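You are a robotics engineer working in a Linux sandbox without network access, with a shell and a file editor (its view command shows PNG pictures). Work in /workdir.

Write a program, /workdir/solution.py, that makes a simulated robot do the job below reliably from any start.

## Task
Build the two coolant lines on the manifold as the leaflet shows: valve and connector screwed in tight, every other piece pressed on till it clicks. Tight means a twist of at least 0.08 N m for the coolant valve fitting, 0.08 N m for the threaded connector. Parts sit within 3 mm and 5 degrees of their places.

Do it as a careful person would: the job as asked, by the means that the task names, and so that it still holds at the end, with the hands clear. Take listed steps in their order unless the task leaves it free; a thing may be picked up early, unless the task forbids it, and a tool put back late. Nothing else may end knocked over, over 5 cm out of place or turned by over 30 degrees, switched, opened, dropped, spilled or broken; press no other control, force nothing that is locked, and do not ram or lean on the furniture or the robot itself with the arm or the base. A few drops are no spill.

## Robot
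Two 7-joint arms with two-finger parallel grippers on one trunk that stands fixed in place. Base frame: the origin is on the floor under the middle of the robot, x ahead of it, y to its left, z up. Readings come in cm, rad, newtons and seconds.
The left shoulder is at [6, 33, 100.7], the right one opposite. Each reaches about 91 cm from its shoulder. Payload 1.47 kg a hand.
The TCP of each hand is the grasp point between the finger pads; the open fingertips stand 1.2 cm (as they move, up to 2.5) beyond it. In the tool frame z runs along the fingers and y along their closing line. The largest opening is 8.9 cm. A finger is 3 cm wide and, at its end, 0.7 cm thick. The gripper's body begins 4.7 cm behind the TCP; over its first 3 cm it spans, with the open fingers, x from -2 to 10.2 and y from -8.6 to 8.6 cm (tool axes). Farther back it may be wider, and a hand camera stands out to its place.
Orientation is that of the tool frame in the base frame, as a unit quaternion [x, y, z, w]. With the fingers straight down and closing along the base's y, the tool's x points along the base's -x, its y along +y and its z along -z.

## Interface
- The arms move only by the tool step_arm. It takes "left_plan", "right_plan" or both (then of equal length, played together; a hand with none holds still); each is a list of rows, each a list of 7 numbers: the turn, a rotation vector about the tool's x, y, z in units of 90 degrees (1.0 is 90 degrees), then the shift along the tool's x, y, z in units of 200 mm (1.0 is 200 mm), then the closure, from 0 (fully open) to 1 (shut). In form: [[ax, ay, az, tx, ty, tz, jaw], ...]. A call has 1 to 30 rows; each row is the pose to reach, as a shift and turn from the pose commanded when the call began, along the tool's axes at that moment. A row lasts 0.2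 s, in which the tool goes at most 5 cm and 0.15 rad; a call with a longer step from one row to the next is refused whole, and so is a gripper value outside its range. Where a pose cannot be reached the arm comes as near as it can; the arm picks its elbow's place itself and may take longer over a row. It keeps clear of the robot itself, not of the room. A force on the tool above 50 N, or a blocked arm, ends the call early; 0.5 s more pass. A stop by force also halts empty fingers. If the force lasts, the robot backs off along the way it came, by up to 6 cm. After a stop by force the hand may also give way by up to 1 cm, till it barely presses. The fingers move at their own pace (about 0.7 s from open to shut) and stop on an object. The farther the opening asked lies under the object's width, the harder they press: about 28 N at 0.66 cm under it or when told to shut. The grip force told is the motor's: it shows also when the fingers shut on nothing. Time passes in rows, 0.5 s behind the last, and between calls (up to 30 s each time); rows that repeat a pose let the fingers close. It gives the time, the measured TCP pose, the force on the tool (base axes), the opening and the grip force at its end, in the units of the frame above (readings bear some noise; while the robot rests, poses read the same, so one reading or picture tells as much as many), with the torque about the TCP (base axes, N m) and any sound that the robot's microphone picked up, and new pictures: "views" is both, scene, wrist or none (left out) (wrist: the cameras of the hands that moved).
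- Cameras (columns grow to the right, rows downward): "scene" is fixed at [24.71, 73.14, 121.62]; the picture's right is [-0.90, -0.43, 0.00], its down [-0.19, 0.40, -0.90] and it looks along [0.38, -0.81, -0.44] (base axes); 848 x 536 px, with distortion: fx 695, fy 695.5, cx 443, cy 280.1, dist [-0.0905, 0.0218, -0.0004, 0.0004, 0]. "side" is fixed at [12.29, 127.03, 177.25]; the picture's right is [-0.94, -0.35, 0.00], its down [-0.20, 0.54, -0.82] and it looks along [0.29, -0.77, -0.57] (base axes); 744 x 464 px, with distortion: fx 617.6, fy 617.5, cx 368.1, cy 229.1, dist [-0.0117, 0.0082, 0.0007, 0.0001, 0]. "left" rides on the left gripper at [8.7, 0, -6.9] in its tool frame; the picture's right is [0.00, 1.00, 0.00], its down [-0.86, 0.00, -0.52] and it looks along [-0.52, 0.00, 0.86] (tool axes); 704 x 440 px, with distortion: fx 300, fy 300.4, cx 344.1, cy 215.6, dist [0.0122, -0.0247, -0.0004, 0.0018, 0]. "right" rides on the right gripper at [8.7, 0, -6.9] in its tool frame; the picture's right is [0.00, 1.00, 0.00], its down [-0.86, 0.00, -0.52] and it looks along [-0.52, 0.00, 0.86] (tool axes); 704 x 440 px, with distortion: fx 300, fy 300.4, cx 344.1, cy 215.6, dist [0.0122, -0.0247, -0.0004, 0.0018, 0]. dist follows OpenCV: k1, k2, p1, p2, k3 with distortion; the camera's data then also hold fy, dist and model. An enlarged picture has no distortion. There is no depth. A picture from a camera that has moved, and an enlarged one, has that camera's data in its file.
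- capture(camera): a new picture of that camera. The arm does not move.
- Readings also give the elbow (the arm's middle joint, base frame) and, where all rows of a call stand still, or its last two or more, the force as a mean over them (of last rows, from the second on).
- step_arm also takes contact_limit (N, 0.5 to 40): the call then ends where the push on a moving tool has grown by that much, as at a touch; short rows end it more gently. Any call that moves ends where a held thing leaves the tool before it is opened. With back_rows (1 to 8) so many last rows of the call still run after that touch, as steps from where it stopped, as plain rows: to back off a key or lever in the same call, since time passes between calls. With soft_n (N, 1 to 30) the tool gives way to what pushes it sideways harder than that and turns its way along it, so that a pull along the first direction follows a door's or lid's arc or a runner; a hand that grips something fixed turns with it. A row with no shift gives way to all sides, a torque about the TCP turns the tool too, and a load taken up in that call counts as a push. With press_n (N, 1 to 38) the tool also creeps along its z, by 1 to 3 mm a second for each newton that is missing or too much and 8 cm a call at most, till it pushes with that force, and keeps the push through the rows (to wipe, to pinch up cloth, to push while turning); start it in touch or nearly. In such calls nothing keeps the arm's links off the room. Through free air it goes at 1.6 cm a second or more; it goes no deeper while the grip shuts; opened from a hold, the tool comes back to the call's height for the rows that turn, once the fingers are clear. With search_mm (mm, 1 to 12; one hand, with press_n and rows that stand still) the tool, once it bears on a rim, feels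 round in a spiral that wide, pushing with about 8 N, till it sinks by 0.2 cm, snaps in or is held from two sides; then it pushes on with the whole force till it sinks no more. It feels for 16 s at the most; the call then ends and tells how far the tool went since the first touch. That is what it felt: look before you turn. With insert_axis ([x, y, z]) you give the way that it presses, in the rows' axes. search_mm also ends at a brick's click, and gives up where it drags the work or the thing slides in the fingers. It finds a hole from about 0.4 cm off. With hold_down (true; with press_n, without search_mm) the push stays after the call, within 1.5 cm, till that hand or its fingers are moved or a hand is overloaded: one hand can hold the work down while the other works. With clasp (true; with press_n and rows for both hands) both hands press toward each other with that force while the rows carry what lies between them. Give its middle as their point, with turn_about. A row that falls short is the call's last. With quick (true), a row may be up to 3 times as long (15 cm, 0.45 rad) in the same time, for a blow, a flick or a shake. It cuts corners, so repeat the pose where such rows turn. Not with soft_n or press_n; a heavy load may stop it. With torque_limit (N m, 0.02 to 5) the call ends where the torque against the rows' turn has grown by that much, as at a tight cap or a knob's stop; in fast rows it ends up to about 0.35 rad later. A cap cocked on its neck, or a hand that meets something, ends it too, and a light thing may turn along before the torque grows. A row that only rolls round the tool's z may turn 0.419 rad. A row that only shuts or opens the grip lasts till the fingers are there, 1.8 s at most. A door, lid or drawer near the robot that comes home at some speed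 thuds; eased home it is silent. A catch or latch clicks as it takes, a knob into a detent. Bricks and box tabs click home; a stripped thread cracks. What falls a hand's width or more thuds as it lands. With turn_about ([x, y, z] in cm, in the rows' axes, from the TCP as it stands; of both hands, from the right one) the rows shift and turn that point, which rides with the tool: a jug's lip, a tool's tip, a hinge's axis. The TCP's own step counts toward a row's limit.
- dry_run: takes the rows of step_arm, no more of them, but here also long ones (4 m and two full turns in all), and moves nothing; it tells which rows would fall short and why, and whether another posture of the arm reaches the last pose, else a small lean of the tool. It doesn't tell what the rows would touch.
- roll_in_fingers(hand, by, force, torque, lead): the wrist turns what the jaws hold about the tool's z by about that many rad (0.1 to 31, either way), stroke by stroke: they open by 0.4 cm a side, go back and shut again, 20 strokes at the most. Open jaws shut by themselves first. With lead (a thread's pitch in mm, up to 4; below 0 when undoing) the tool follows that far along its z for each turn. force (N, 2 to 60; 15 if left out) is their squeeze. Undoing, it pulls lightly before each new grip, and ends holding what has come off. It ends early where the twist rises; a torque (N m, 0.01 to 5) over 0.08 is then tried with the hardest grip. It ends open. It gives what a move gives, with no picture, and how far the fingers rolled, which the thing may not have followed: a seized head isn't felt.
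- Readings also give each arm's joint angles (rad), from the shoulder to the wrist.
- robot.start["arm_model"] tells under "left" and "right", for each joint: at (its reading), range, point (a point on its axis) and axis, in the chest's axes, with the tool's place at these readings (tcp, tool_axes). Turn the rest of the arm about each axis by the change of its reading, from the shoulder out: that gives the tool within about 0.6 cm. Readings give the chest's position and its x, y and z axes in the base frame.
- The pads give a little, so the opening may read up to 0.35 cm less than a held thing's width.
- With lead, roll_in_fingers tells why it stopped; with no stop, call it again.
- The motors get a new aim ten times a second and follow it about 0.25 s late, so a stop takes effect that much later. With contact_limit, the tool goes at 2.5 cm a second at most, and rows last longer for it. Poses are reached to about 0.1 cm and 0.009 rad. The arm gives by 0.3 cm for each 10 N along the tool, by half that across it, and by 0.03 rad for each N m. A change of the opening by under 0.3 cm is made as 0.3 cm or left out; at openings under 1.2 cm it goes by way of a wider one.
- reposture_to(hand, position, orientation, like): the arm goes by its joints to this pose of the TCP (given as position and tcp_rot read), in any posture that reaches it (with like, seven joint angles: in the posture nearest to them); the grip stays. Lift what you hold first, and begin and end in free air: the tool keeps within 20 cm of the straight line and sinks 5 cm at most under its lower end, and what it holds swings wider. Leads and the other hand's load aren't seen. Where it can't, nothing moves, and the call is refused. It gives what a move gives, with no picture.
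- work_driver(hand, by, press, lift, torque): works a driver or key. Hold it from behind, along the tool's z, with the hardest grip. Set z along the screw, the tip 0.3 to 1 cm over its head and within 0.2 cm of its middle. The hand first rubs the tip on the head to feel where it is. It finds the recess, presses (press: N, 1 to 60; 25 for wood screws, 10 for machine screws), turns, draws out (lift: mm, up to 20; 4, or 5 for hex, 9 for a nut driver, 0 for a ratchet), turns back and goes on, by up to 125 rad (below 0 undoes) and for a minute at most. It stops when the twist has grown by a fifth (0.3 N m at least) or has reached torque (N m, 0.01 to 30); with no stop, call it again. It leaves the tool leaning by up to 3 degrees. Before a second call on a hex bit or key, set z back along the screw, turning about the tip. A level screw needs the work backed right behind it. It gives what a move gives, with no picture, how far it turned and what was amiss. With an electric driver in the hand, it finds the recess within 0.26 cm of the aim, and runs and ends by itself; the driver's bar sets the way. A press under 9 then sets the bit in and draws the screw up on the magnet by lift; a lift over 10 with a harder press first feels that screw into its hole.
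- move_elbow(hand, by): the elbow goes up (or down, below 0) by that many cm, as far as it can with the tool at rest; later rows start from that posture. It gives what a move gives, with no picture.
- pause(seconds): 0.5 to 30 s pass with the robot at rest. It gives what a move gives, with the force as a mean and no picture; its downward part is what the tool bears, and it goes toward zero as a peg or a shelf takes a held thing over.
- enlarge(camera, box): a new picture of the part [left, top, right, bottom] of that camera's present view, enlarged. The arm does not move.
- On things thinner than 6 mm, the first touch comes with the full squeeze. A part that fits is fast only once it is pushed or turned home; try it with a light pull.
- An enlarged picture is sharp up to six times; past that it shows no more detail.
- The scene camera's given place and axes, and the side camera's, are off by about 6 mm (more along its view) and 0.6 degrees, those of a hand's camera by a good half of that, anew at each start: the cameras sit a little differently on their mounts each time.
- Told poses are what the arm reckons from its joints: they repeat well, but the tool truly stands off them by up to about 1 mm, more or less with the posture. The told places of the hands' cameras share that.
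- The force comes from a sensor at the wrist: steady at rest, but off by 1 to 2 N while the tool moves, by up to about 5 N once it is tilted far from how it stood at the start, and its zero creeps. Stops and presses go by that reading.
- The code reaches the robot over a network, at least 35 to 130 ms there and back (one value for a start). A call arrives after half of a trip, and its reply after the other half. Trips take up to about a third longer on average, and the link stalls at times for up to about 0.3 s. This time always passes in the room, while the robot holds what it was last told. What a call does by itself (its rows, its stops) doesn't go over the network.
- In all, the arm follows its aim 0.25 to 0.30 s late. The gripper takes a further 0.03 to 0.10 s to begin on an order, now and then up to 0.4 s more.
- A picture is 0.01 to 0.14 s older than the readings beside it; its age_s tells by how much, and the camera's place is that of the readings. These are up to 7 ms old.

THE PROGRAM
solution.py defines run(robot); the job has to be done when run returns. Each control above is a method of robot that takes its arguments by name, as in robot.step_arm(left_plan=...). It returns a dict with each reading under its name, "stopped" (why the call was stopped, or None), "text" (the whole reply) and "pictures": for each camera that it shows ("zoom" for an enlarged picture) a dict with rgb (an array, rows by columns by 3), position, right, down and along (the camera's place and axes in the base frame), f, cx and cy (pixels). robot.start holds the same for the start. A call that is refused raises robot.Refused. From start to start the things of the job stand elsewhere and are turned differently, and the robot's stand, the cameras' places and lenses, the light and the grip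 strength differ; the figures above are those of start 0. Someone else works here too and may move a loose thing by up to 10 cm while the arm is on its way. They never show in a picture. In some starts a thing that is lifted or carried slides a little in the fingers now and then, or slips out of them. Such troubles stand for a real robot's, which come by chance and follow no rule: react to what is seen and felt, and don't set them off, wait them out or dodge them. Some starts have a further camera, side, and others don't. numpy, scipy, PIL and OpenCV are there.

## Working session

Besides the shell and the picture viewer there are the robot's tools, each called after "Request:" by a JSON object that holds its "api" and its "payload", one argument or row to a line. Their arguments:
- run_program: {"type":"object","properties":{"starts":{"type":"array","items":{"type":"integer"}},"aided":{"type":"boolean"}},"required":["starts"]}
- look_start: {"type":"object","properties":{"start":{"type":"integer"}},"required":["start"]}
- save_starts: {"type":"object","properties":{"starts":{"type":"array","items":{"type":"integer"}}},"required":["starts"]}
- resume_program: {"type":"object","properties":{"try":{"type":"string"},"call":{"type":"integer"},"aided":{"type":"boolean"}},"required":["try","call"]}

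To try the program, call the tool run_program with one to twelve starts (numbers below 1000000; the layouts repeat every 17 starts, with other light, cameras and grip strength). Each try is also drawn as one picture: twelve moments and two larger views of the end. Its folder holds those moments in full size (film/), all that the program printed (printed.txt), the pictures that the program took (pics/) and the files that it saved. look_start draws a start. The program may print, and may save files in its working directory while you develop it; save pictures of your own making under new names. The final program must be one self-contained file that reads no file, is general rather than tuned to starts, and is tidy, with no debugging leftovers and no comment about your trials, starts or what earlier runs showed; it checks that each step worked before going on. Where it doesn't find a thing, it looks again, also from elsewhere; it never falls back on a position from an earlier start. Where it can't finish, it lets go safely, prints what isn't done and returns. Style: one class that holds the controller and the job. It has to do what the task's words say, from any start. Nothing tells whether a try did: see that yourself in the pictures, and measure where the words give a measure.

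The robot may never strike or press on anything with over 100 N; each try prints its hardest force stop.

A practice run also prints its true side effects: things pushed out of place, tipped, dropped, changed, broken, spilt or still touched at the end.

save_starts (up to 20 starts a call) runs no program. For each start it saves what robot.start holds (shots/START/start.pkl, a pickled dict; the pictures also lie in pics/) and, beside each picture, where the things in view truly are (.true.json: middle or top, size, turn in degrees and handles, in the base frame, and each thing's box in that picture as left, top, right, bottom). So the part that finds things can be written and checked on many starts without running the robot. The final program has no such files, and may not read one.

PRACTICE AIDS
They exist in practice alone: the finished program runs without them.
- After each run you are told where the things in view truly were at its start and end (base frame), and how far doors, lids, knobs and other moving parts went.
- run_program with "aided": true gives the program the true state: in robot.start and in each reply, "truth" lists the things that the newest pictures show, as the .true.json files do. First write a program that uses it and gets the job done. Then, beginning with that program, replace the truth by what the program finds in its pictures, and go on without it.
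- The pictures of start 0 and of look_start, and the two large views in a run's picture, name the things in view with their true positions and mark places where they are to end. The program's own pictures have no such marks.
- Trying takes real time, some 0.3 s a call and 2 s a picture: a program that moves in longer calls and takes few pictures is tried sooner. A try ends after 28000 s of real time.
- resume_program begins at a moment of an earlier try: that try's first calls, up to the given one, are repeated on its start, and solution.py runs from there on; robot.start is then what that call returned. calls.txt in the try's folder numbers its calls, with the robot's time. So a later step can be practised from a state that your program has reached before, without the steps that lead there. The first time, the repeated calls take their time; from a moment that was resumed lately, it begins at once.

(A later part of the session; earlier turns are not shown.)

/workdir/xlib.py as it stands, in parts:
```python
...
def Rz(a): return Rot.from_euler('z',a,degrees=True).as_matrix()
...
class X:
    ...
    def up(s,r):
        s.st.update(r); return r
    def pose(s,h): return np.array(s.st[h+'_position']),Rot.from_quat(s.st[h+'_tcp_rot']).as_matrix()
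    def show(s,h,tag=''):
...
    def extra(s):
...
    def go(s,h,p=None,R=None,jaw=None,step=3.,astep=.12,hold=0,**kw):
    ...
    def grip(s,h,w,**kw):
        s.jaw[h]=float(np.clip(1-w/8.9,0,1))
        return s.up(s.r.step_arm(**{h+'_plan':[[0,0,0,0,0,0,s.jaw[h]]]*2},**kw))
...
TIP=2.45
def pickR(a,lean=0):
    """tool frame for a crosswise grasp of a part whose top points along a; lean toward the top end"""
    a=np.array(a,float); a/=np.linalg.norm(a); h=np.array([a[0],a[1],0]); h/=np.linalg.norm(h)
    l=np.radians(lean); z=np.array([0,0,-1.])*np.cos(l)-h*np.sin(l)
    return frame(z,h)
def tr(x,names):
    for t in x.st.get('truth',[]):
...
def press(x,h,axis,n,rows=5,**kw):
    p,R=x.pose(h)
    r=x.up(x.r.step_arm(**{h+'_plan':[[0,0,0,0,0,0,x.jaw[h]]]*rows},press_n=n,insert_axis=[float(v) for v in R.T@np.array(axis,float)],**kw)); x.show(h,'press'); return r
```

View /workdir/v/a.png

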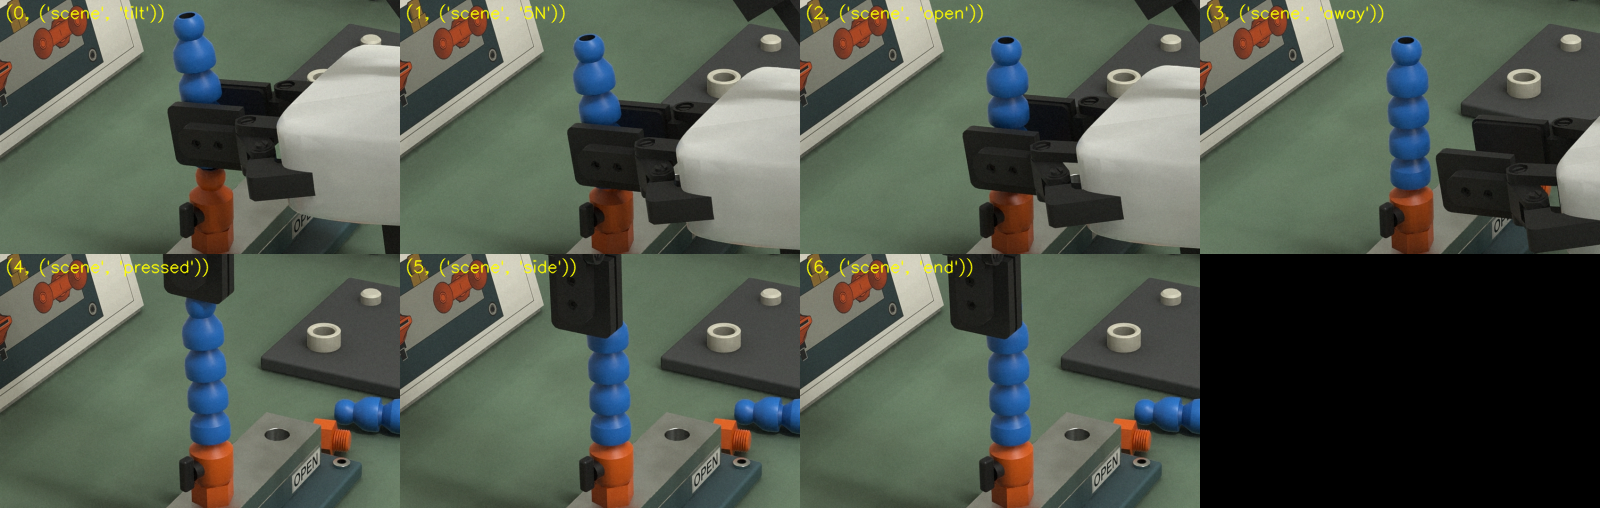

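```bash
cd /workdir
cat > e5.py <<'E'
def run(robot):
    x=X(robot); h='left'
    port=np.array([61.97,8.76,75.6])
    def look(tag):
        x.up(robot.capture(camera='scene')); tr(x,['valve'])
    R=pickR([1,0,0],0); p=port+[0,0,3.75+TIP]
    x.go(h,port+[0,0,9],R,jaw=1-3/8.9); x.go(h,p,R,step=1); x.grip(h,0); x.show(h)
    x.go(h,p-[0,0,.05],Rz(105)@R,hold=2); x.show(h,'ccw'); look('')
    x.grip(h,3); look('')
    for i in range(2):
        x.up(robot.roll_in_fingers(hand=h,by=[12.5,25][i],force=15,torque=.05,lead=1.4)); x.show(h,'roll'); look('roll')
    p,R=x.pose(h); x.grip(h,0); x.up(robot.pause(seconds=.5)); x.show(h,'base')
    for i in range(1,40):
        x.up(robot.step_arm(left_plan=[[0,0,1/90,0,0,0,1]]*4)); P,Q=x.pose(h)
        print(i,np.degrees(Rot.from_matrix(R.T@Q).as_rotvec()[2]).round(2),x.st['left_ft_torque'],x.st['left_ft_force'],x.extra())
        if i%4==0: look('')
        if x.extra() or i==24: break
    x.grip(h,3); look('')
E
cat xlib.py e5.py > solution.py
```

```text
(no output)
```

Request:
{"api": "resume_program", "payload": {
  "try": "012_start0",
  "call": 27,
  "aided": true
}}

```text
start 0: the program ran to its end; ended at 144 s after 20 calls; force stops 0; side effects: none; picture: runs/017_start0/film.png
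truly, at the start (base frame, cm): coolant valve fitting middle [52.1, 17.0, 72.9], turned -149.0 degrees; threaded connector middle [61.8, -3.1, 73.0], turned 103.0 degrees; short hose piece middle [60.2, -6.9, 73.0], turned 15.0 degrees; two-way branch middle [63.4, 23.3, 73.9], turned 179.0 degrees; round nozzle middle [68.2, 15.7, 72.8], turned -95.0 degrees; round nozzle middle [60.0, 14.8, 72.8], turned 27.0 degrees; long hose piece middle [74.7, 11.9, 73.0], turned 12.0 degrees; flat nozzle middle [54.9, 10.9, 72.8], turned -21.0 degrees; hose board middle [62.0, -17.3, 73.0], turned -90.0 degrees; hose board middle [64.1, 27.7, 73.0], turned -92.0 degrees; knurled chuck nut middle [58.2, 41.7, 74.3], turned -90.0 degrees; spares box middle [62.0, -32.8, 74.2], turned 4.0 degrees; depth stop middle [64.8, 41.7, 74.5], turned -90.0 degrees; chuck parts board middle [64.0, 41.7, 73.2], turned -90.0 degrees; long steel blank middle [70.6, 41.7, 77.2], turned -90.0 degrees; spares box middle [63.0, -41.8, 74.2], turned -3.0 degrees
truly, at the end (base frame, cm): coolant valve fitting middle [62.0, 9.3, 77.4], turned 176.0 degrees; threaded connector middle [61.8, -3.1, 73.0], turned 103.0 degrees; short hose piece middle [60.2, -6.9, 73.0], turned 15.0 degrees; two-way branch middle [63.4, 23.3, 73.9], turned 179.0 degrees; round nozzle middle [68.2, 15.7, 72.8], turned -95.0 degrees; round nozzle middle [60.0, 14.8, 72.8], turned 27.0 degrees; long hose piece middle [74.7, 11.9, 73.0], turned 12.0 degrees; flat nozzle middle [54.9, 10.9, 72.8], turned -21.0 degrees; hose board middle [64.1, 27.7, 73.0], turned -92.0 degrees; coolant line leaflet middle [86.4, 6.0, 86.7], turned -90.0 degrees; hose board middle [62.0, -17.3, 73.0], turned -90.0 degrees; depth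 stop middle [64.8, 41.7, 74.5], turned -90.0 degrees; knurled chuck nut middle [58.2, 41.7, 74.3], turned -90.0 degrees; chuck parts board middle [64.0, 41.7, 73.2], turned -90.0 degrees; spares box middle [62.0, -32.8, 74.2], turned 4.0 degrees; long steel blank middle [70.6, 41.7, 77.2], turned -90.0 degrees
 t 53.7 p [61.96, 8.66, 81.82] F [0.2, -1.9, 0.2] T [-0.07, 0.0, 0.02] w 1.48 27.5 
ccw t 57.9 p [61.91, 8.91, 81.8] F [-0.9, 0.7, 0.4] T [0.05, 0.08, -0.06] w 1.48 27.9 
   truth coolant valve fitting [62.1, 9.3, 77.8] 167.0 0 [75.1, 80.5]
   truth coolant valve fitting [62.1, 9.3, 77.8] 167.0 0 [75.1, 80.5]
roll t 99.5 p [61.99, 8.69, 81.5] F [-0.1, 0.0, 0.2] T [0.0, -0.02, 0.0] w 2.23 0.1 ['fingers rolled: 12.497', 'strokes: 5']
   truth coolant valve fitting [61.6, 9.1, 77.6] -133.0 0 [74.9, 80.3]
roll t 134.4 p [62.0, 8.68, 81.41] F [-0.1, -0.2, -0.2] T [0.03, -0.01, 0.0] w 2.23 0.2 ['fingers rolled: 7.191', 'strokes: 5', 'stopped: the twist at the wrist rose to the torque asked for']
   truth coolant valve fitting [62.0, 9.3, 77.4] -180.0 0 [74.7, 80.1]
base t 136.8 p [62.0, 8.69, 81.41] F [0.1, 0.0, -0.2] T [0.02, -0.02, 0.0] w 1.48 28.0 
1 0.89 [0.05, -0.02, 0.09] [-0.1, -0.3, -0.1] 
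2 1.65 [0.02, -0.01, 0.08] [0.0, -0.2, -0.4] 
3 2.48 [0.0, 0.04, 0.09] [0.3, -0.1, -0.2] 
4 3.88 [0.01, 0.0, 0.08] [0.0, -0.1, -0.1] 
   truth coolant valve fitting [62.0, 9.3, 77.4] 176.0 0 [74.7, 80.1]
   truth coolant valve fitting [62.0, 9.3, 77.4] 176.0 0 [74.7, 80.1]
```

```bash
cd /workdir; cat > e5.py <<'E'
def run(robot):
    x=X(robot); h='left'
    port=np.array([61.97,8.78,75.6])
    def look(tag):
        x.up(robot.capture(camera='scene')); tr(x,['valve'])
    R=pickR([1,0,0],0); p=port+[0,0,3.75+TIP]
    x.go(h,port+[0,0,9],R,jaw=1-3/8.9); x.go(h,p,R,step=1); x.grip(h,0); x.show(h)
    for dz in (.15,.3,.45,.7):
        x.go(h,p+[0,0,dz],R,hold=2); x.show(h,'lift'); look('')
    x.go(h,p+[0,0,.7],Rz(105)@R,hold=2); x.show(h,'ccw'); look('')
    press(x,h,[0,0,-1],6,search_mm=2); look('')
    x.grip(h,3); look('')
    for tq in (.05,.1,.15,.2,.25,.3,.4):
        x.up(robot.roll_in_fingers(hand=h,by=25 if tq<.06 else 1.5,force=15,torque=tq,lead=1.4)); x.show(h,'roll %g'%tq); look('roll')
E
cat xlib.py e5.py > solution.py
```

```text
(no output)
```

Request:
{"api": "resume_program", "payload": {
  "try": "012_start0",
  "call": 27,
  "aided": true
}}

```text
start 0: the program ran to its end; ended at 227 s after 31 calls; force stops 0; side effects: none; picture: runs/018_start0/film.png
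truly, at the start (base frame, cm): coolant valve fitting middle [52.1, 17.0, 72.9], turned -149.0 degrees; threaded connector middle [61.8, -3.1, 73.0], turned 103.0 degrees; short hose piece middle [60.2, -6.9, 73.0], turned 15.0 degrees; two-way branch middle [63.4, 23.3, 73.9], turned 179.0 degrees; round nozzle middle [68.2, 15.7, 72.8], turned -95.0 degrees; round nozzle middle [60.0, 14.8, 72.8], turned 27.0 degrees; long hose piece middle [74.7, 11.9, 73.0], turned 12.0 degrees; flat nozzle middle [54.9, 10.9, 72.8], turned -21.0 degrees; hose board middle [62.0, -17.3, 73.0], turned -90.0 degrees; hose board middle [64.1, 27.7, 73.0], turned -92.0 degrees; knurled chuck nut middle [58.2, 41.7, 74.3], turned -90.0 degrees; spares box middle [62.0, -32.8, 74.2], turned 4.0 degrees; depth stop middle [64.8, 41.7, 74.5], turned -90.0 degrees; chuck parts board middle [64.0, 41.7, 73.2], turned -90.0 degrees; long steel blank middle [70.6, 41.7, 77.2], turned -90.0 degrees; spares box middle [63.0, -41.8, 74.2], turned -3.0 degrees
truly, at the end (base frame, cm): coolant valve fitting middle [61.5, 8.8, 77.4], turned -90.0 degrees; threaded connector middle [61.8, -3.1, 73.0], turned 103.0 degrees; short hose piece middle [60.2, -6.9, 73.0], turned 15.0 degrees; two-way branch middle [63.4, 23.3, 73.9], turned 179.0 degrees; round nozzle middle [68.2, 15.7, 72.8], turned -95.0 degrees; round nozzle middle [60.0, 14.8, 72.8], turned 27.0 degrees; long hose piece middle [74.7, 11.9, 73.0], turned 12.0 degrees; flat nozzle middle [54.9, 10.9, 72.8], turned -21.0 degrees; hose board middle [64.1, 27.7, 73.0], turned -92.0 degrees; coolant line leaflet middle [86.4, 6.0, 86.7], turned -90.0 degrees; hose board middle [62.0, -17.3, 73.0], turned -90.0 degrees; depth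 stop middle [64.8, 41.7, 74.5], turned -90.0 degrees; knurled chuck nut middle [58.2, 41.7, 74.3], turned -90.0 degrees; chuck parts board middle [64.0, 41.7, 73.2], turned -90.0 degrees; spares box middle [62.0, -32.8, 74.2], turned 4.0 degrees; long steel blank middle [70.6, 41.7, 77.2], turned -90.0 degrees
lant valve fitting [62.3, 9.5, 78.3] 165.0 1 [75.5, 81.0]
lift t 56.8 p [61.93, 8.89, 82.19] F [-0.1, -0.5, -0.2] T [0.03, -0.01, -0.01] w 1.48 27.7 
   truth coolant valve fitting [62.1, 9.5, 78.3] 165.0 1 [75.5, 81.0]
lift t 58.1 p [62.0, 8.72, 82.5] F [0.1, -0.1, -0.1] T [0.01, 0.01, 0.0] w 1.48 28.0 
   truth coolant valve fitting [62.2, 9.3, 78.5] 165.0 1 [75.8, 81.3]
ccw t 62.5 p [61.96, 8.8, 82.51] F [0.0, -0.3, -0.4] T [0.05, 0.0, 0.0] w 1.48 28.0 
   truth coolant valve fitting [61.5, 9.0, 78.6] -90.0 1 [75.8, 81.3]
press t 80.0 p [62.01, 8.63, 81.72] F [-0.1, -0.6, 5.3] T [-0.06, 0.01, 0.01] w 1.48 27.7 ['the left tool went since the first touch: [-0.01, -0.13, -0.48]']
   truth coolant valve fitting [61.5, 8.8, 77.8] -89.0 0 [75.1, 80.5]
   truth coolant valve fitting [61.5, 8.8, 77.8] -89.0 0 [75.1, 80.5]
roll 0.05 t 149.2 p [62.06, 8.71, 81.57] F [0.1, 0.0, 0.1] T [0.0, 0.01, 0.0] w 2.23 0.1 ['fingers rolled: 18.431', 'strokes: 8', 'stopped: the twist at the wrist rose to the torque asked for']
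   truth coolant valve fitting [61.5, 8.7, 77.4] -76.0 0 [74.7, 80.1]
roll 0.1 t 160.3 p [62.05, 8.71, 81.55] F [0.1, -0.3, -0.1] T [0.03, 0.01, -0.01] w 2.23 0.0 ['fingers rolled: 0.017', 'strokes: 2', 'stopped: the twist at the wrist rose to the torque asked for']
   truth coolant valve fitting [61.5, 8.8, 77.4] -88.0 0 [74.7, 80.1]
roll 0.15 t 172.0 p [62.07, 8.7, 81.55] F [0.0, -0.1, 0.2] T [0.01, 0.0, -0.01] w 2.23 0.0 ['fingers rolled: 0.017', 'strokes: 2', 'stopped: the twist at the wrist rose to the torque asked for']
   truth coolant valve fitting [61.5, 8.8, 77.4] -87.0 0 [74.7, 80.1]
roll 0.2 t 188.1 p [61.96, 8.69, 81.56] F [-0.1, -0.3, -0.2] T [0.04, -0.01, 0.0] w 2.23 0.0 ['fingers rolled: 0.995', 'strokes: 2', 'stopped: the twist at the wrist rose to the torque asked for']
   truth coolant valve fitting [61.5, 8.8, 77.4] -89.0 0 [74.7, 80.1]
roll 0.25 t 197.9 p [62.17, 9.16, 81.54] F [-0.2, -0.2, 0.1] T [0.02, -0.03, -0.01] w 2.23 0.1 ['fingers rolled: 1.501', 'strokes: 2']
   truth coolant valve fitting [61.5, 8.8, 77.4] -90.0 0 [74.7, 80.1]
roll 0.3 t 212.4 p [61.92, 8.66, 81.55] F [0.2, 0.0, 0.3] T [-0.01, 0.02, 0.0] w 2.23 0.1 ['fingers rolled: 1.501', 'strokes: 2']
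   truth coolant valve fitting [61.5, 8.8, 77.4] -90.0 0 [74.7, 80.1]
roll 0.4 t 226.9 p [61.94, 8.68, 81.53] F [0.3, 0.1, -0.1] T [-0.01, 0.05, -0.01] w 2.23 0.0 ['fingers rolled: 1.501', 'strokes: 2']
   truth coolant valve fitting [61.5, 8.8, 77.4] -90.0 0 [74.7, 80.1]
```

```bash
cd /workdir && ls -la && cat xlib.py && cat kin1.py && ls runs
```

```text
total 100
drwxr-xr-x  7 agent agent  4096 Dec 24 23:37 .
drwxr-xr-x 22 root  root   4096 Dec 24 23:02 ..
-rw-r--r--  1 agent agent   700 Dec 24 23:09 e1.py
-rw-r--r--  1 agent agent  1279 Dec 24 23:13 e2.py
-rw-r--r--  1 agent agent   523 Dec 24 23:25 e3.py
-rw-r--r--  1 agent agent  1762 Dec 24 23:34 e4.py
-rw-r--r--  1 agent agent   699 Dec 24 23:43 e5.py
-rw-r--r--  1 agent agent  1111 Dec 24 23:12 kin0.py
-rw-r--r--  1 agent agent  2339 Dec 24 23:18 kin1.py
-rw-r--r--  1 agent agent   966 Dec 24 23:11 mont.py
drwxr-xr-x  2 agent agent  4096 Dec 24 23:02 pics
-rw-r--r--  1 agent agent  1369 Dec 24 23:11 rect.py
drwxr-xr-x 19 agent agent  4096 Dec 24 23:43 runs
drwxr-xr-x 19 agent agent  4096 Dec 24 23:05 shots
-rw-r--r--  1 agent agent 12098 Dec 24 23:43 solution.py
drwxr-xr-x  3 agent agent  4096 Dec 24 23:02 start0
-rw-r--r--  1 agent agent   280 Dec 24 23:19 t1.py
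-rw-r--r--  1 agent agent   715 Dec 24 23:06 tr.py
drwxr-xr-x  2 agent agent  4096 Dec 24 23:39 v
-rw-r--r--  1 agent agent 11399 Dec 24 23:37 xlib.py
import numpy as np, pickle, cv2, time
from scipy.spatial.transform import Rotation as Rot
np.set_printoptions(precision=3, suppress=True, linewidth=150)
DOWN=np.array([[-1.,0,0],[0,1,0],[0,0,-1]])
def Rz(a): return Rot.from_euler('z',a,degrees=True).as_matrix()
def Ry(a): return Rot.from_euler('y',a,degrees=True).as_matrix()
def Rx(a): return Rot.from_euler('x',a,degrees=True).as_matrix()
class X:
    def __init__(s,robot):
        s.r=robot; s.st=dict(robot.start); s.log=[]
        s.jaw={h:float(np.clip(1-s.st[h+'_gripper_width']/8.9,0,1)) for h in('left','right')}
        for h in s.jaw:
            if s.st[h+'_gripper_force']>10: s.jaw[h]=1.
    def up(s,r):
        s.st.update(r); return r
    def pose(s,h): return np.array(s.st[h+'_position']),Rot.from_quat(s.st[h+'_tcp_rot']).as_matrix()
    def show(s,h,tag=''):
        st=s.st; print(tag,'t',st['clock'],'p',st[h+'_position'],'F',st[h+'_ft_force'],'T',st[h+'_ft_torque'],'w',st[h+'_gripper_width'],st[h+'_gripper_force'],s.extra())
    def extra(s):
        return [l for l in s.st['text'].split('\n') if not l.startswith(('left_','right_','clock','chest','left joints','right joints'))] or ''
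    def go(s,h,p=None,R=None,jaw=None,step=3.,astep=.12,hold=0,**kw):
        if jaw is not None: s.jaw[h]=jaw
        while True:
            p0,R0=s.pose(h)
            if p is None: p=p0
            if R is None: R=R0
            d=R0.T@(np.array(p)-p0); w=Rot.from_matrix(R0.T@R).as_rotvec()
            n=max(1,int(np.ceil(max(np.linalg.norm(d)/step,np.linalg.norm(w)/astep))))
            rows=[[*(w*i/n/(np.pi/2)),*(d*i/n/20),s.jaw[h]] for i in range(1,min(n,30)+1)]
            rows=(rows+[rows[-1]]*hold)[:30]
            r=s.up(s.r.step_arm(**{h+'_plan':[[float(v) for v in x] for x in rows]},**kw))
            if r['stopped']: print('STOP',r['stopped'])
            if n<=30 or r['stopped']: return r
    def grip(s,h,w,**kw):
        s.jaw[h]=float(np.clip(1-w/8.9,0,1))
        return s.up(s.r.step_arm(**{h+'_plan':[[0,0,0,0,0,0,s.jaw[h]]]*2},**kw))
    def keep(s,pic,tag):
        d=dict(pic); d['tag']=tag; d['st']={k:v for k,v in s.st.items() if k not in('pictures','text','arm_model')}
        s.log.append(d); pickle.dump(s.log,open('log.pkl','wb')); return pic
    def cap(s,c,tag=''):
        return s.keep(s.r.capture(camera=c)['pictures'][c],(c,tag))
    def zoom(s,c,P,rad,tag=''):
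        pic=START0['pictures'][c]
        if c in('left','right'):
            p,R=s.pose(c); C=p+R@[8.7,0,-6.9]; A=np.array([R@[0,1,0],R@[-.856,0,-.517],R@[-.517,0,.856]])
        else: C=pic['position']; A=np.array([pic['right'],pic['down'],pic['along']])
        q=A@(np.array(P)-C); u=pic['cx']+pic['f']*q[0]/q[2]; v=pic['cy']+pic['f']*q[1]/q[2]; k=pic['f']*rad/q[2]
        H,W=pic['shape'][:2]
        b=[int(max(0,u-k*1.6)),int(max(0,v-k)),int(min(W,u+k*1.6)),int(min(H,v+k))]
        return s.keep(s.r.enlarge(camera=c,box=b)['pictures']['zoom'],(c,tag))
class Kin:
    def __init__(s,start,h):
        m=start['arm_model'][h]; c=np.array(start['chest position']); A=np.array(start['chest axes']).T
        s.q0=np.array(m['at']); s.lim=np.array(m['range']); s.pt=np.array(m['point'])@A.T+c
        s.ax=np.array(m['axis'])@A.T; s.ax/=np.linalg.norm(s.ax,axis=1)[:,None]
        s.tcp=A@m['tcp']+c; s.R=Rot.from_matrix(A@np.array(m['tool_axes']).T).as_matrix()
    def fk(s,q):
        R=np.eye(3); t=np.zeros(3); P=[];A=[]
        for i in range(7):
            P.append(R@s.pt[i]+t); A.append(R@s.ax[i])
            Q=Rot.from_rotvec(s.ax[i]*(q[i]-s.q0[i])).as_matrix()
            t=t+R@(s.pt[i]-Q@s.pt[i]); R=R@Q
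        return R@s.tcp+t,R@s.R,np.array(P),np.array(A)
    def ik(s,p,R,q,n=100):
        q=np.array(q,float)
        for _ in range(n):
            a,B,P,A=s.fk(q); e=np.r_[(p-a)/20,Rot.from_matrix(R@B.T).as_rotvec()]
            if np.linalg.norm(e)<1e-4: return q
            J=np.vstack([np.cross(A,a-P).T/20,A.T]); d=J.T@np.linalg.solve(J@J.T+1e-3*np.eye(6),e)
            q=np.clip(q+d*min(1,.4/np.abs(d).max()),s.lim[:,0]+.05,s.lim[:,1]-.05)
def frame(z,xh):
    z=np.array(z,float); z/=np.linalg.norm(z); x=np.array(xh,float); x-=z*(x@z); x/=np.linalg.norm(x); return np.array([x,np.cross(z,x),z]).T
def repo(x,h,p,R,like=None):
    kw={} if like is None else {'like':[float(v) for v in like]}
    r=x.r.reposture_to(hand=h,position=[float(v) for v in p],orientation=Rot.from_matrix(R).as_quat().tolist(),**kw); x.up(r); x.show(h,'repo'); print(x.st[h+'_joint angles'])
TIP=2.45
def pickR(a,lean=0):
    """tool frame for a crosswise grasp of a part whose top points along a; lean toward the top end"""
    a=np.array(a,float); a/=np.linalg.norm(a); h=np.array([a[0],a[1],0]); h/=np.linalg.norm(h)
    l=np.radians(lean); z=np.array([0,0,-1.])*np.cos(l)-h*np.sin(l)
    return frame(z,h)
def tr(x,names):
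    for t in x.st.get('truth',[]):
        if any(n in t['name'] for n in names) and 'steel' not in t['name']: print('   truth',t['name'],t['centre'],t['yaw'],t['tilt'],t['foot_top_z'])
def turn_to(x,h,p,R):
    """two-stage: yaw then tilt is not needed; straight slerp"""
    x.go(h,p,R)
def rot_y(a):
    c, s, o = np.cos(a), np.sin(a), np.zeros_like(a)
    return np.stack([c, o, s, o, o + 1, o, -s, o, c], -1).reshape(np.shape(a) + (3, 3))
def rot_z(a):
    c, s, o = np.cos(a), np.sin(a), np.zeros_like(a)
    return np.stack([c, -s, o, s, c, o, o, o, o + 1], -1).reshape(np.shape(a) + (3, 3))
def unit(v):
    v = np.asarray(v, float)
    return v / np.maximum(np.linalg.norm(v, axis=-1, keepdims=True), 1e-9)
class Arm:
    def __init__(self, start, hand):
        k=Kin(start,hand); p,R,P,A=k.fk(np.zeros(7))
        self.shoulder=P[0]; self.upper=(P[3]-P[0])*[1,0,1]; self.fore=(P[5]-P[3])*[1,0,1]; self.reach=(p-P[5])*[1,0,1]
        self.sign=np.sign([A[i][2-i%2] for i in range(7)]); self.tool=np.round(R); self.lim=k.lim
    def fk(self,q):
        q=np.asarray(q,float)*self.sign
        R3=rot_z(q[...,0])@rot_y(q[...,1])@rot_z(q[...,2]); R4=R3@rot_y(q[...,3]); R6=R4@rot_z(q[...,4])@rot_y(q[...,5])
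        E=self.shoulder+R3@self.upper; W=E+R4@self.fore
        return W+R6@self.reach, R6@rot_z(q[...,6])@self.tool, E, W, R3,R4,R6
    def ik(self,p,R,n=120,margin=.1):
        q7=np.linspace(-3.05,3.05,n); R6=R@self.tool.T@rot_z(-q7)
        d=p-R6@self.reach-self.shoulder; L=np.linalg.norm(d,axis=-1); lu,lf=np.linalg.norm(self.upper),np.linalg.norm(self.fore)
        c4=(L*L-lu*lu-lf*lf)/(2*lu*lf); q4=np.arctan2(self.upper[0],self.upper[2])-np.arctan2(self.fore[0],self.fore[2])+np.arccos(np.clip(c4,-1,1))
        d3=self.upper+rot_y(q4)@self.fore; g=np.arctan2(d3[:,0],d3[:,2]); d=d/L[:,None]; a6=R6[:,:,1]; al=(a6*d).sum(1)
        e1=unit(a6-al[:,None]*d); c=-al/np.tan(q4-g)/np.sqrt(np.maximum(1-al*al,1e-9)); ok=(abs(c4)<1)&(abs(c)<1)
        out=[]
        q7,R6,q4,g,d,e1,c=(v[ok] for v in(q7,R6,q4,g,d,e1,c))
        for sg in(1,-1):
            n_=c[:,None]*e1+sg*np.sqrt(1-c*c)[:,None]*np.cross(d,e1)
            R3=np.stack([n_,np.cross(d,n_),d],-1)@rot_y(-g); M=np.swapaxes(R3@rot_y(q4),1,2)@R6
            q5=np.arctan2(-M[:,0,1],M[:,1,1]); q6=np.arctan2(-M[:,2,0],M[:,2,2])
            for s2 in(1,-1):
                out.append(np.stack([np.arctan2(s2*R3[:,1,2],s2*R3[:,0,2]),s2*np.arccos(np.clip(R3[:,2,2],-1,1)),np.arctan2(s2*R3[:,2,1],-s2*R3[:,2,0]),q4,q5,q6,q7],-1))
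        q=np.concatenate(out)*self.sign
        return q[((q>self.lim[:,0]+margin)&(q<self.lim[:,1]-margin)).all(1)]
def jgo(x,h,q,n=1):
    A=Arm(START0,h); q0=np.array(x.st[h+'_joint angles'])
    for i in range(1,n+1):
        qq=q0+(q-q0)*i/n; p,R,*_=A.fk(qq); t=x.st['clock']
        r=x.r.reposture_to(hand=h,position=[float(v) for v in p],orientation=Rot.from_matrix(R).as_quat().tolist(),like=[float(v) for v in qq]); x.up(r)
        print('  jgo',p,'dq',np.array(x.st[h+'_joint angles'])-qq,'dp',x.pose(h)[0]-p,'dt %.1f'%(x.st['clock']-t),r['stopped'],[e for e in x.extra() if 'allow' not in e])
def best(x,h,p,R,pref=None,minz=0):
    A=Arm(START0,h); Q=A.ik(np.array(p,float),R); q0=np.array(x.st[h+'_joint angles']) if pref is None else np.array(pref)
    m=np.minimum(Q-A.lim[:,0],A.lim[:,1]-Q).min(1); E=A.fk(Q)[2]
    c=np.linalg.norm(Q-q0,axis=1)*.3+4*np.maximum(0,.5-m)+.1*np.maximum(0,108-E[:,2])
    return Q[c.argmin()]
START0={'arm_model': {'left': {'at': [1.30271, -0.36285, -0.92991, 2.06246, -0.29915, 1.31214, -2.65901], 'range': [[-3.05433, 3.05433], [-2.02458, 2.05949], [-3.05433, 3.05433], [-0.05236, 3.15905], [-3.05433, 3.05433], [-1.65806, 3.10669], [-3.05433, 3.05433]], 'point': [[6.0, 33.0, 0.0], [6.0, 33.0, 0.0], [3.25, 43.03, 27.39], [8.08, 41.31, 28.51], [40.14, 27.06, 26.96], [40.14, 27.06, 26.96], [46.88, 23.52, 17.28]], 'axis': [[0.0, 0.0, -1.0], [0.9643, 0.2648, 0.0], [0.094, -0.3422, -0.9349], [0.3781, 0.881, -0.2845], [-0.8563, 0.4496, 0.2542], [0.465, 0.8853, 0.0006], [-0.0018, 0.0003, 1.0]], 'slides': [False, False, False, False, False, False, False], 'tcp': [46.91, 23.52, 2.3], 'tool_axes': [[-1.0, 0.001, -0.0018], [0.001, 1.0, -0.0003], [0.0018, -0.0003, -1.0]]}, 'right': {'at': [0.4475, -0.06161, 0.07295, 2.1026, 0.00506, 1.1006, -2.62323],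 'range': [[-3.05433, 3.05433], [-2.02458, 2.05949], [-3.05433, 3.05433], [-0.05236, 3.15905], [-3.05433, 3.05433], [-1.65806, 3.10669], [-3.05433, 3.05433]], 'point': [[6.0, -33.0, 0.0], [6.0, -33.0, 0.0], [4.37, -33.78, 29.24], [8.92, -31.17, 29.57], [38.48, -14.28, 20.95], [38.48, -14.28, 20.95], [45.08, -10.52, 11.25]], 'axis': [[0.0, 0.0, 1.0], [-0.4327, 0.9015, 0.0], [-0.0555, -0.0266, 0.9981], [-0.4972, 0.8676, -0.0045], [0.7744, 0.4414, -0.4532], [-0.4952, 0.8688, 0.0], [-0.0001, -0.0001, -1.0]], 'slides': [False, False, False, False, False, False, False], 'tcp': [45.08, -10.52, -3.73], 'tool_axes': [[-1.0, 0.0003, 0.0001], [0.0003, 1.0, -0.0001], [-0.0001, -0.0001, -1.0]]}}, 'chest position': [0.0, 0.0, 100.71], 'chest axes': [[1.0, 0.0, 0.0], [0.0, 1.0, 0.0], [0.0, 0.0, 1.0]], 'pictures': {'scene': {'position': [24.71, 73.14, 121.62], 'right': [-0.9033, -0.4291, 0.0], 'down': [-0.1906, 0.4013, -0.8959], 'along': [0.3844, -0.8092, -0.4442], 'f': 695.0, 'cx': 443.0, 'cy': 280.1, 'fy': 695.5, 'dist': [-0.0905, 0.0218, -0.0004, 0.0004, 0.0], 'model': 'radial', 'age_s': 0.066, 'shape': (536, 848, 3)}, 'right': {'position': [36.42, -10.54, 103.89], 'right': [0.0007, 1.0, -0.0013], 'down': [0.856, 0.0001, 0.5169], 'along': [0.5169, -0.0015, -0.856], 'f': 300.0, 'cx': 344.1, 'cy': 215.6, 'fy': 300.4, 'dist': [0.0122, -0.0247, -0.0004, 0.0018, 0.0], 'model': 'radial', 'age_s': 0.041, 'shape': (440, 704, 3)}, 'left': {'position': [38.24, 23.64, 109.88], 'right': [0.0016, 1.0, -0.0015], 'down': [0.8551, -0.0006, 0.5185], 'along': [0.5185, -0.002, -0.8551], 'f': 300.0, 'cx': 344.1, 'cy': 215.6, 'fy': 300.4, 'dist': [0.0122, -0.0247, -0.0004, 0.0018, 0.0], 'model': 'radial', 'age_s': 0.044, 'shape': (440, 704, 3)}, 'side': {'position': [12.29, 127.03, 177.25], 'right': [-0.9364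, -0.3509, 0.0], 'down': [-0.2005, 0.5351, -0.8206], 'along': [0.288, -0.7684, -0.5715], 'f': 617.6, 'cx': 368.1, 'cy': 229.1, 'fy': 617.5, 'dist': [-0.0117, 0.0082, 0.0007, 0.0001, 0.0], 'model': 'radial', 'age_s': 0.05, 'shape': (464, 744, 3)}}}
def press(x,h,axis,n,rows=5,**kw):
    p,R=x.pose(h)
    r=x.up(x.r.step_arm(**{h+'_plan':[[0,0,0,0,0,0,x.jaw[h]]]*rows},press_n=n,insert_axis=[float(v) for v in R.T@np.array(axis,float)],**kw)); x.show(h,'press'); return r
def rot_y(a):
    c, s, o = np.cos(a), np.sin(a), np.zeros_like(a)
    return np.stack([c, o, s, o, o + 1, o, -s, o, c], -1).reshape(np.shape(a) + (3, 3))
def rot_z(a):
    c, s, o = np.cos(a), np.sin(a), np.zeros_like(a)
    return np.stack([c, -s, o, s, c, o, o, o, o + 1], -1).reshape(np.shape(a) + (3, 3))
def unit(v):
    v = np.asarray(v, float)
    return v / np.maximum(np.linalg.norm(v, axis=-1, keepdims=True), 1e-9)
class Arm:
    def __init__(self, start, hand):
        k=Kin(start,hand); p,R,P,A=k.fk(np.zeros(7))
        self.shoulder=P[0]; self.upper=(P[3]-P[0])*[1,0,1]; self.fore=(P[5]-P[3])*[1,0,1]; self.reach=(p-P[5])*[1,0,1]
        self.sign=np.sign([A[i][2-i%2] for i in range(7)]); self.tool=np.round(R); self.lim=k.lim
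    def fk(self,q):
        q=np.asarray(q,float)*self.sign
        R3=rot_z(q[...,0])@rot_y(q[...,1])@rot_z(q[...,2]); R4=R3@rot_y(q[...,3]); R6=R4@rot_z(q[...,4])@rot_y(q[...,5])
        E=self.shoulder+R3@self.upper; W=E+R4@self.fore
        return W+R6@self.reach, R6@rot_z(q[...,6])@self.tool, E, W, R3,R4,R6
    def ik(self,p,R,n=120,margin=.1):
        q7=np.linspace(-3.05,3.05,n); R6=R@self.tool.T@rot_z(-q7)
        d=p-R6@self.reach-self.shoulder; L=np.linalg.norm(d,axis=-1); lu,lf=np.linalg.norm(self.upper),np.linalg.norm(self.fore)
        c4=(L*L-lu*lu-lf*lf)/(2*lu*lf); q4=np.arctan2(self.upper[0],self.upper[2])-np.arctan2(self.fore[0],self.fore[2])+np.arccos(np.clip(c4,-1,1))
        d3=self.upper+rot_y(q4)@self.fore; g=np.arctan2(d3[:,0],d3[:,2]); d=d/L[:,None]; a6=R6[:,:,1]; al=(a6*d).sum(1)
        e1=unit(a6-al[:,None]*d); c=-al/np.tan(q4-g)/np.sqrt(np.maximum(1-al*al,1e-9)); ok=(abs(c4)<1)&(abs(c)<1)
        out=[]
        q7,R6,q4,g,d,e1,c=(v[ok] for v in(q7,R6,q4,g,d,e1,c))
        for sg in(1,-1):
            n_=c[:,None]*e1+sg*np.sqrt(1-c*c)[:,None]*np.cross(d,e1)
            R3=np.stack([n_,np.cross(d,n_),d],-1)@rot_y(-g); M=np.swapaxes(R3@rot_y(q4),1,2)@R6
            q5=np.arctan2(-M[:,0,1],M[:,1,1]); q6=np.arctan2(-M[:,2,0],M[:,2,2])
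            for s2 in(1,-1):
                out.append(np.stack([np.arctan2(s2*R3[:,1,2],s2*R3[:,0,2]),s2*np.arccos(np.clip(R3[:,2,2],-1,1)),np.arctan2(s2*R3[:,2,1],-s2*R3[:,2,0]),q4,q5,q6,q7],-1))
        q=np.concatenate(out)*self.sign
        return q[((q>self.lim[:,0]+margin)&(q<self.lim[:,1]-margin)).all(1)]
002_start6
003_start15
004_start0
005_start0
006_start0
007_start0
008_start0
009_start0
010_start0
011_start0
012_start0
013_start0
014_start0
015_start0
016_start0
017_start0
018_start0
```

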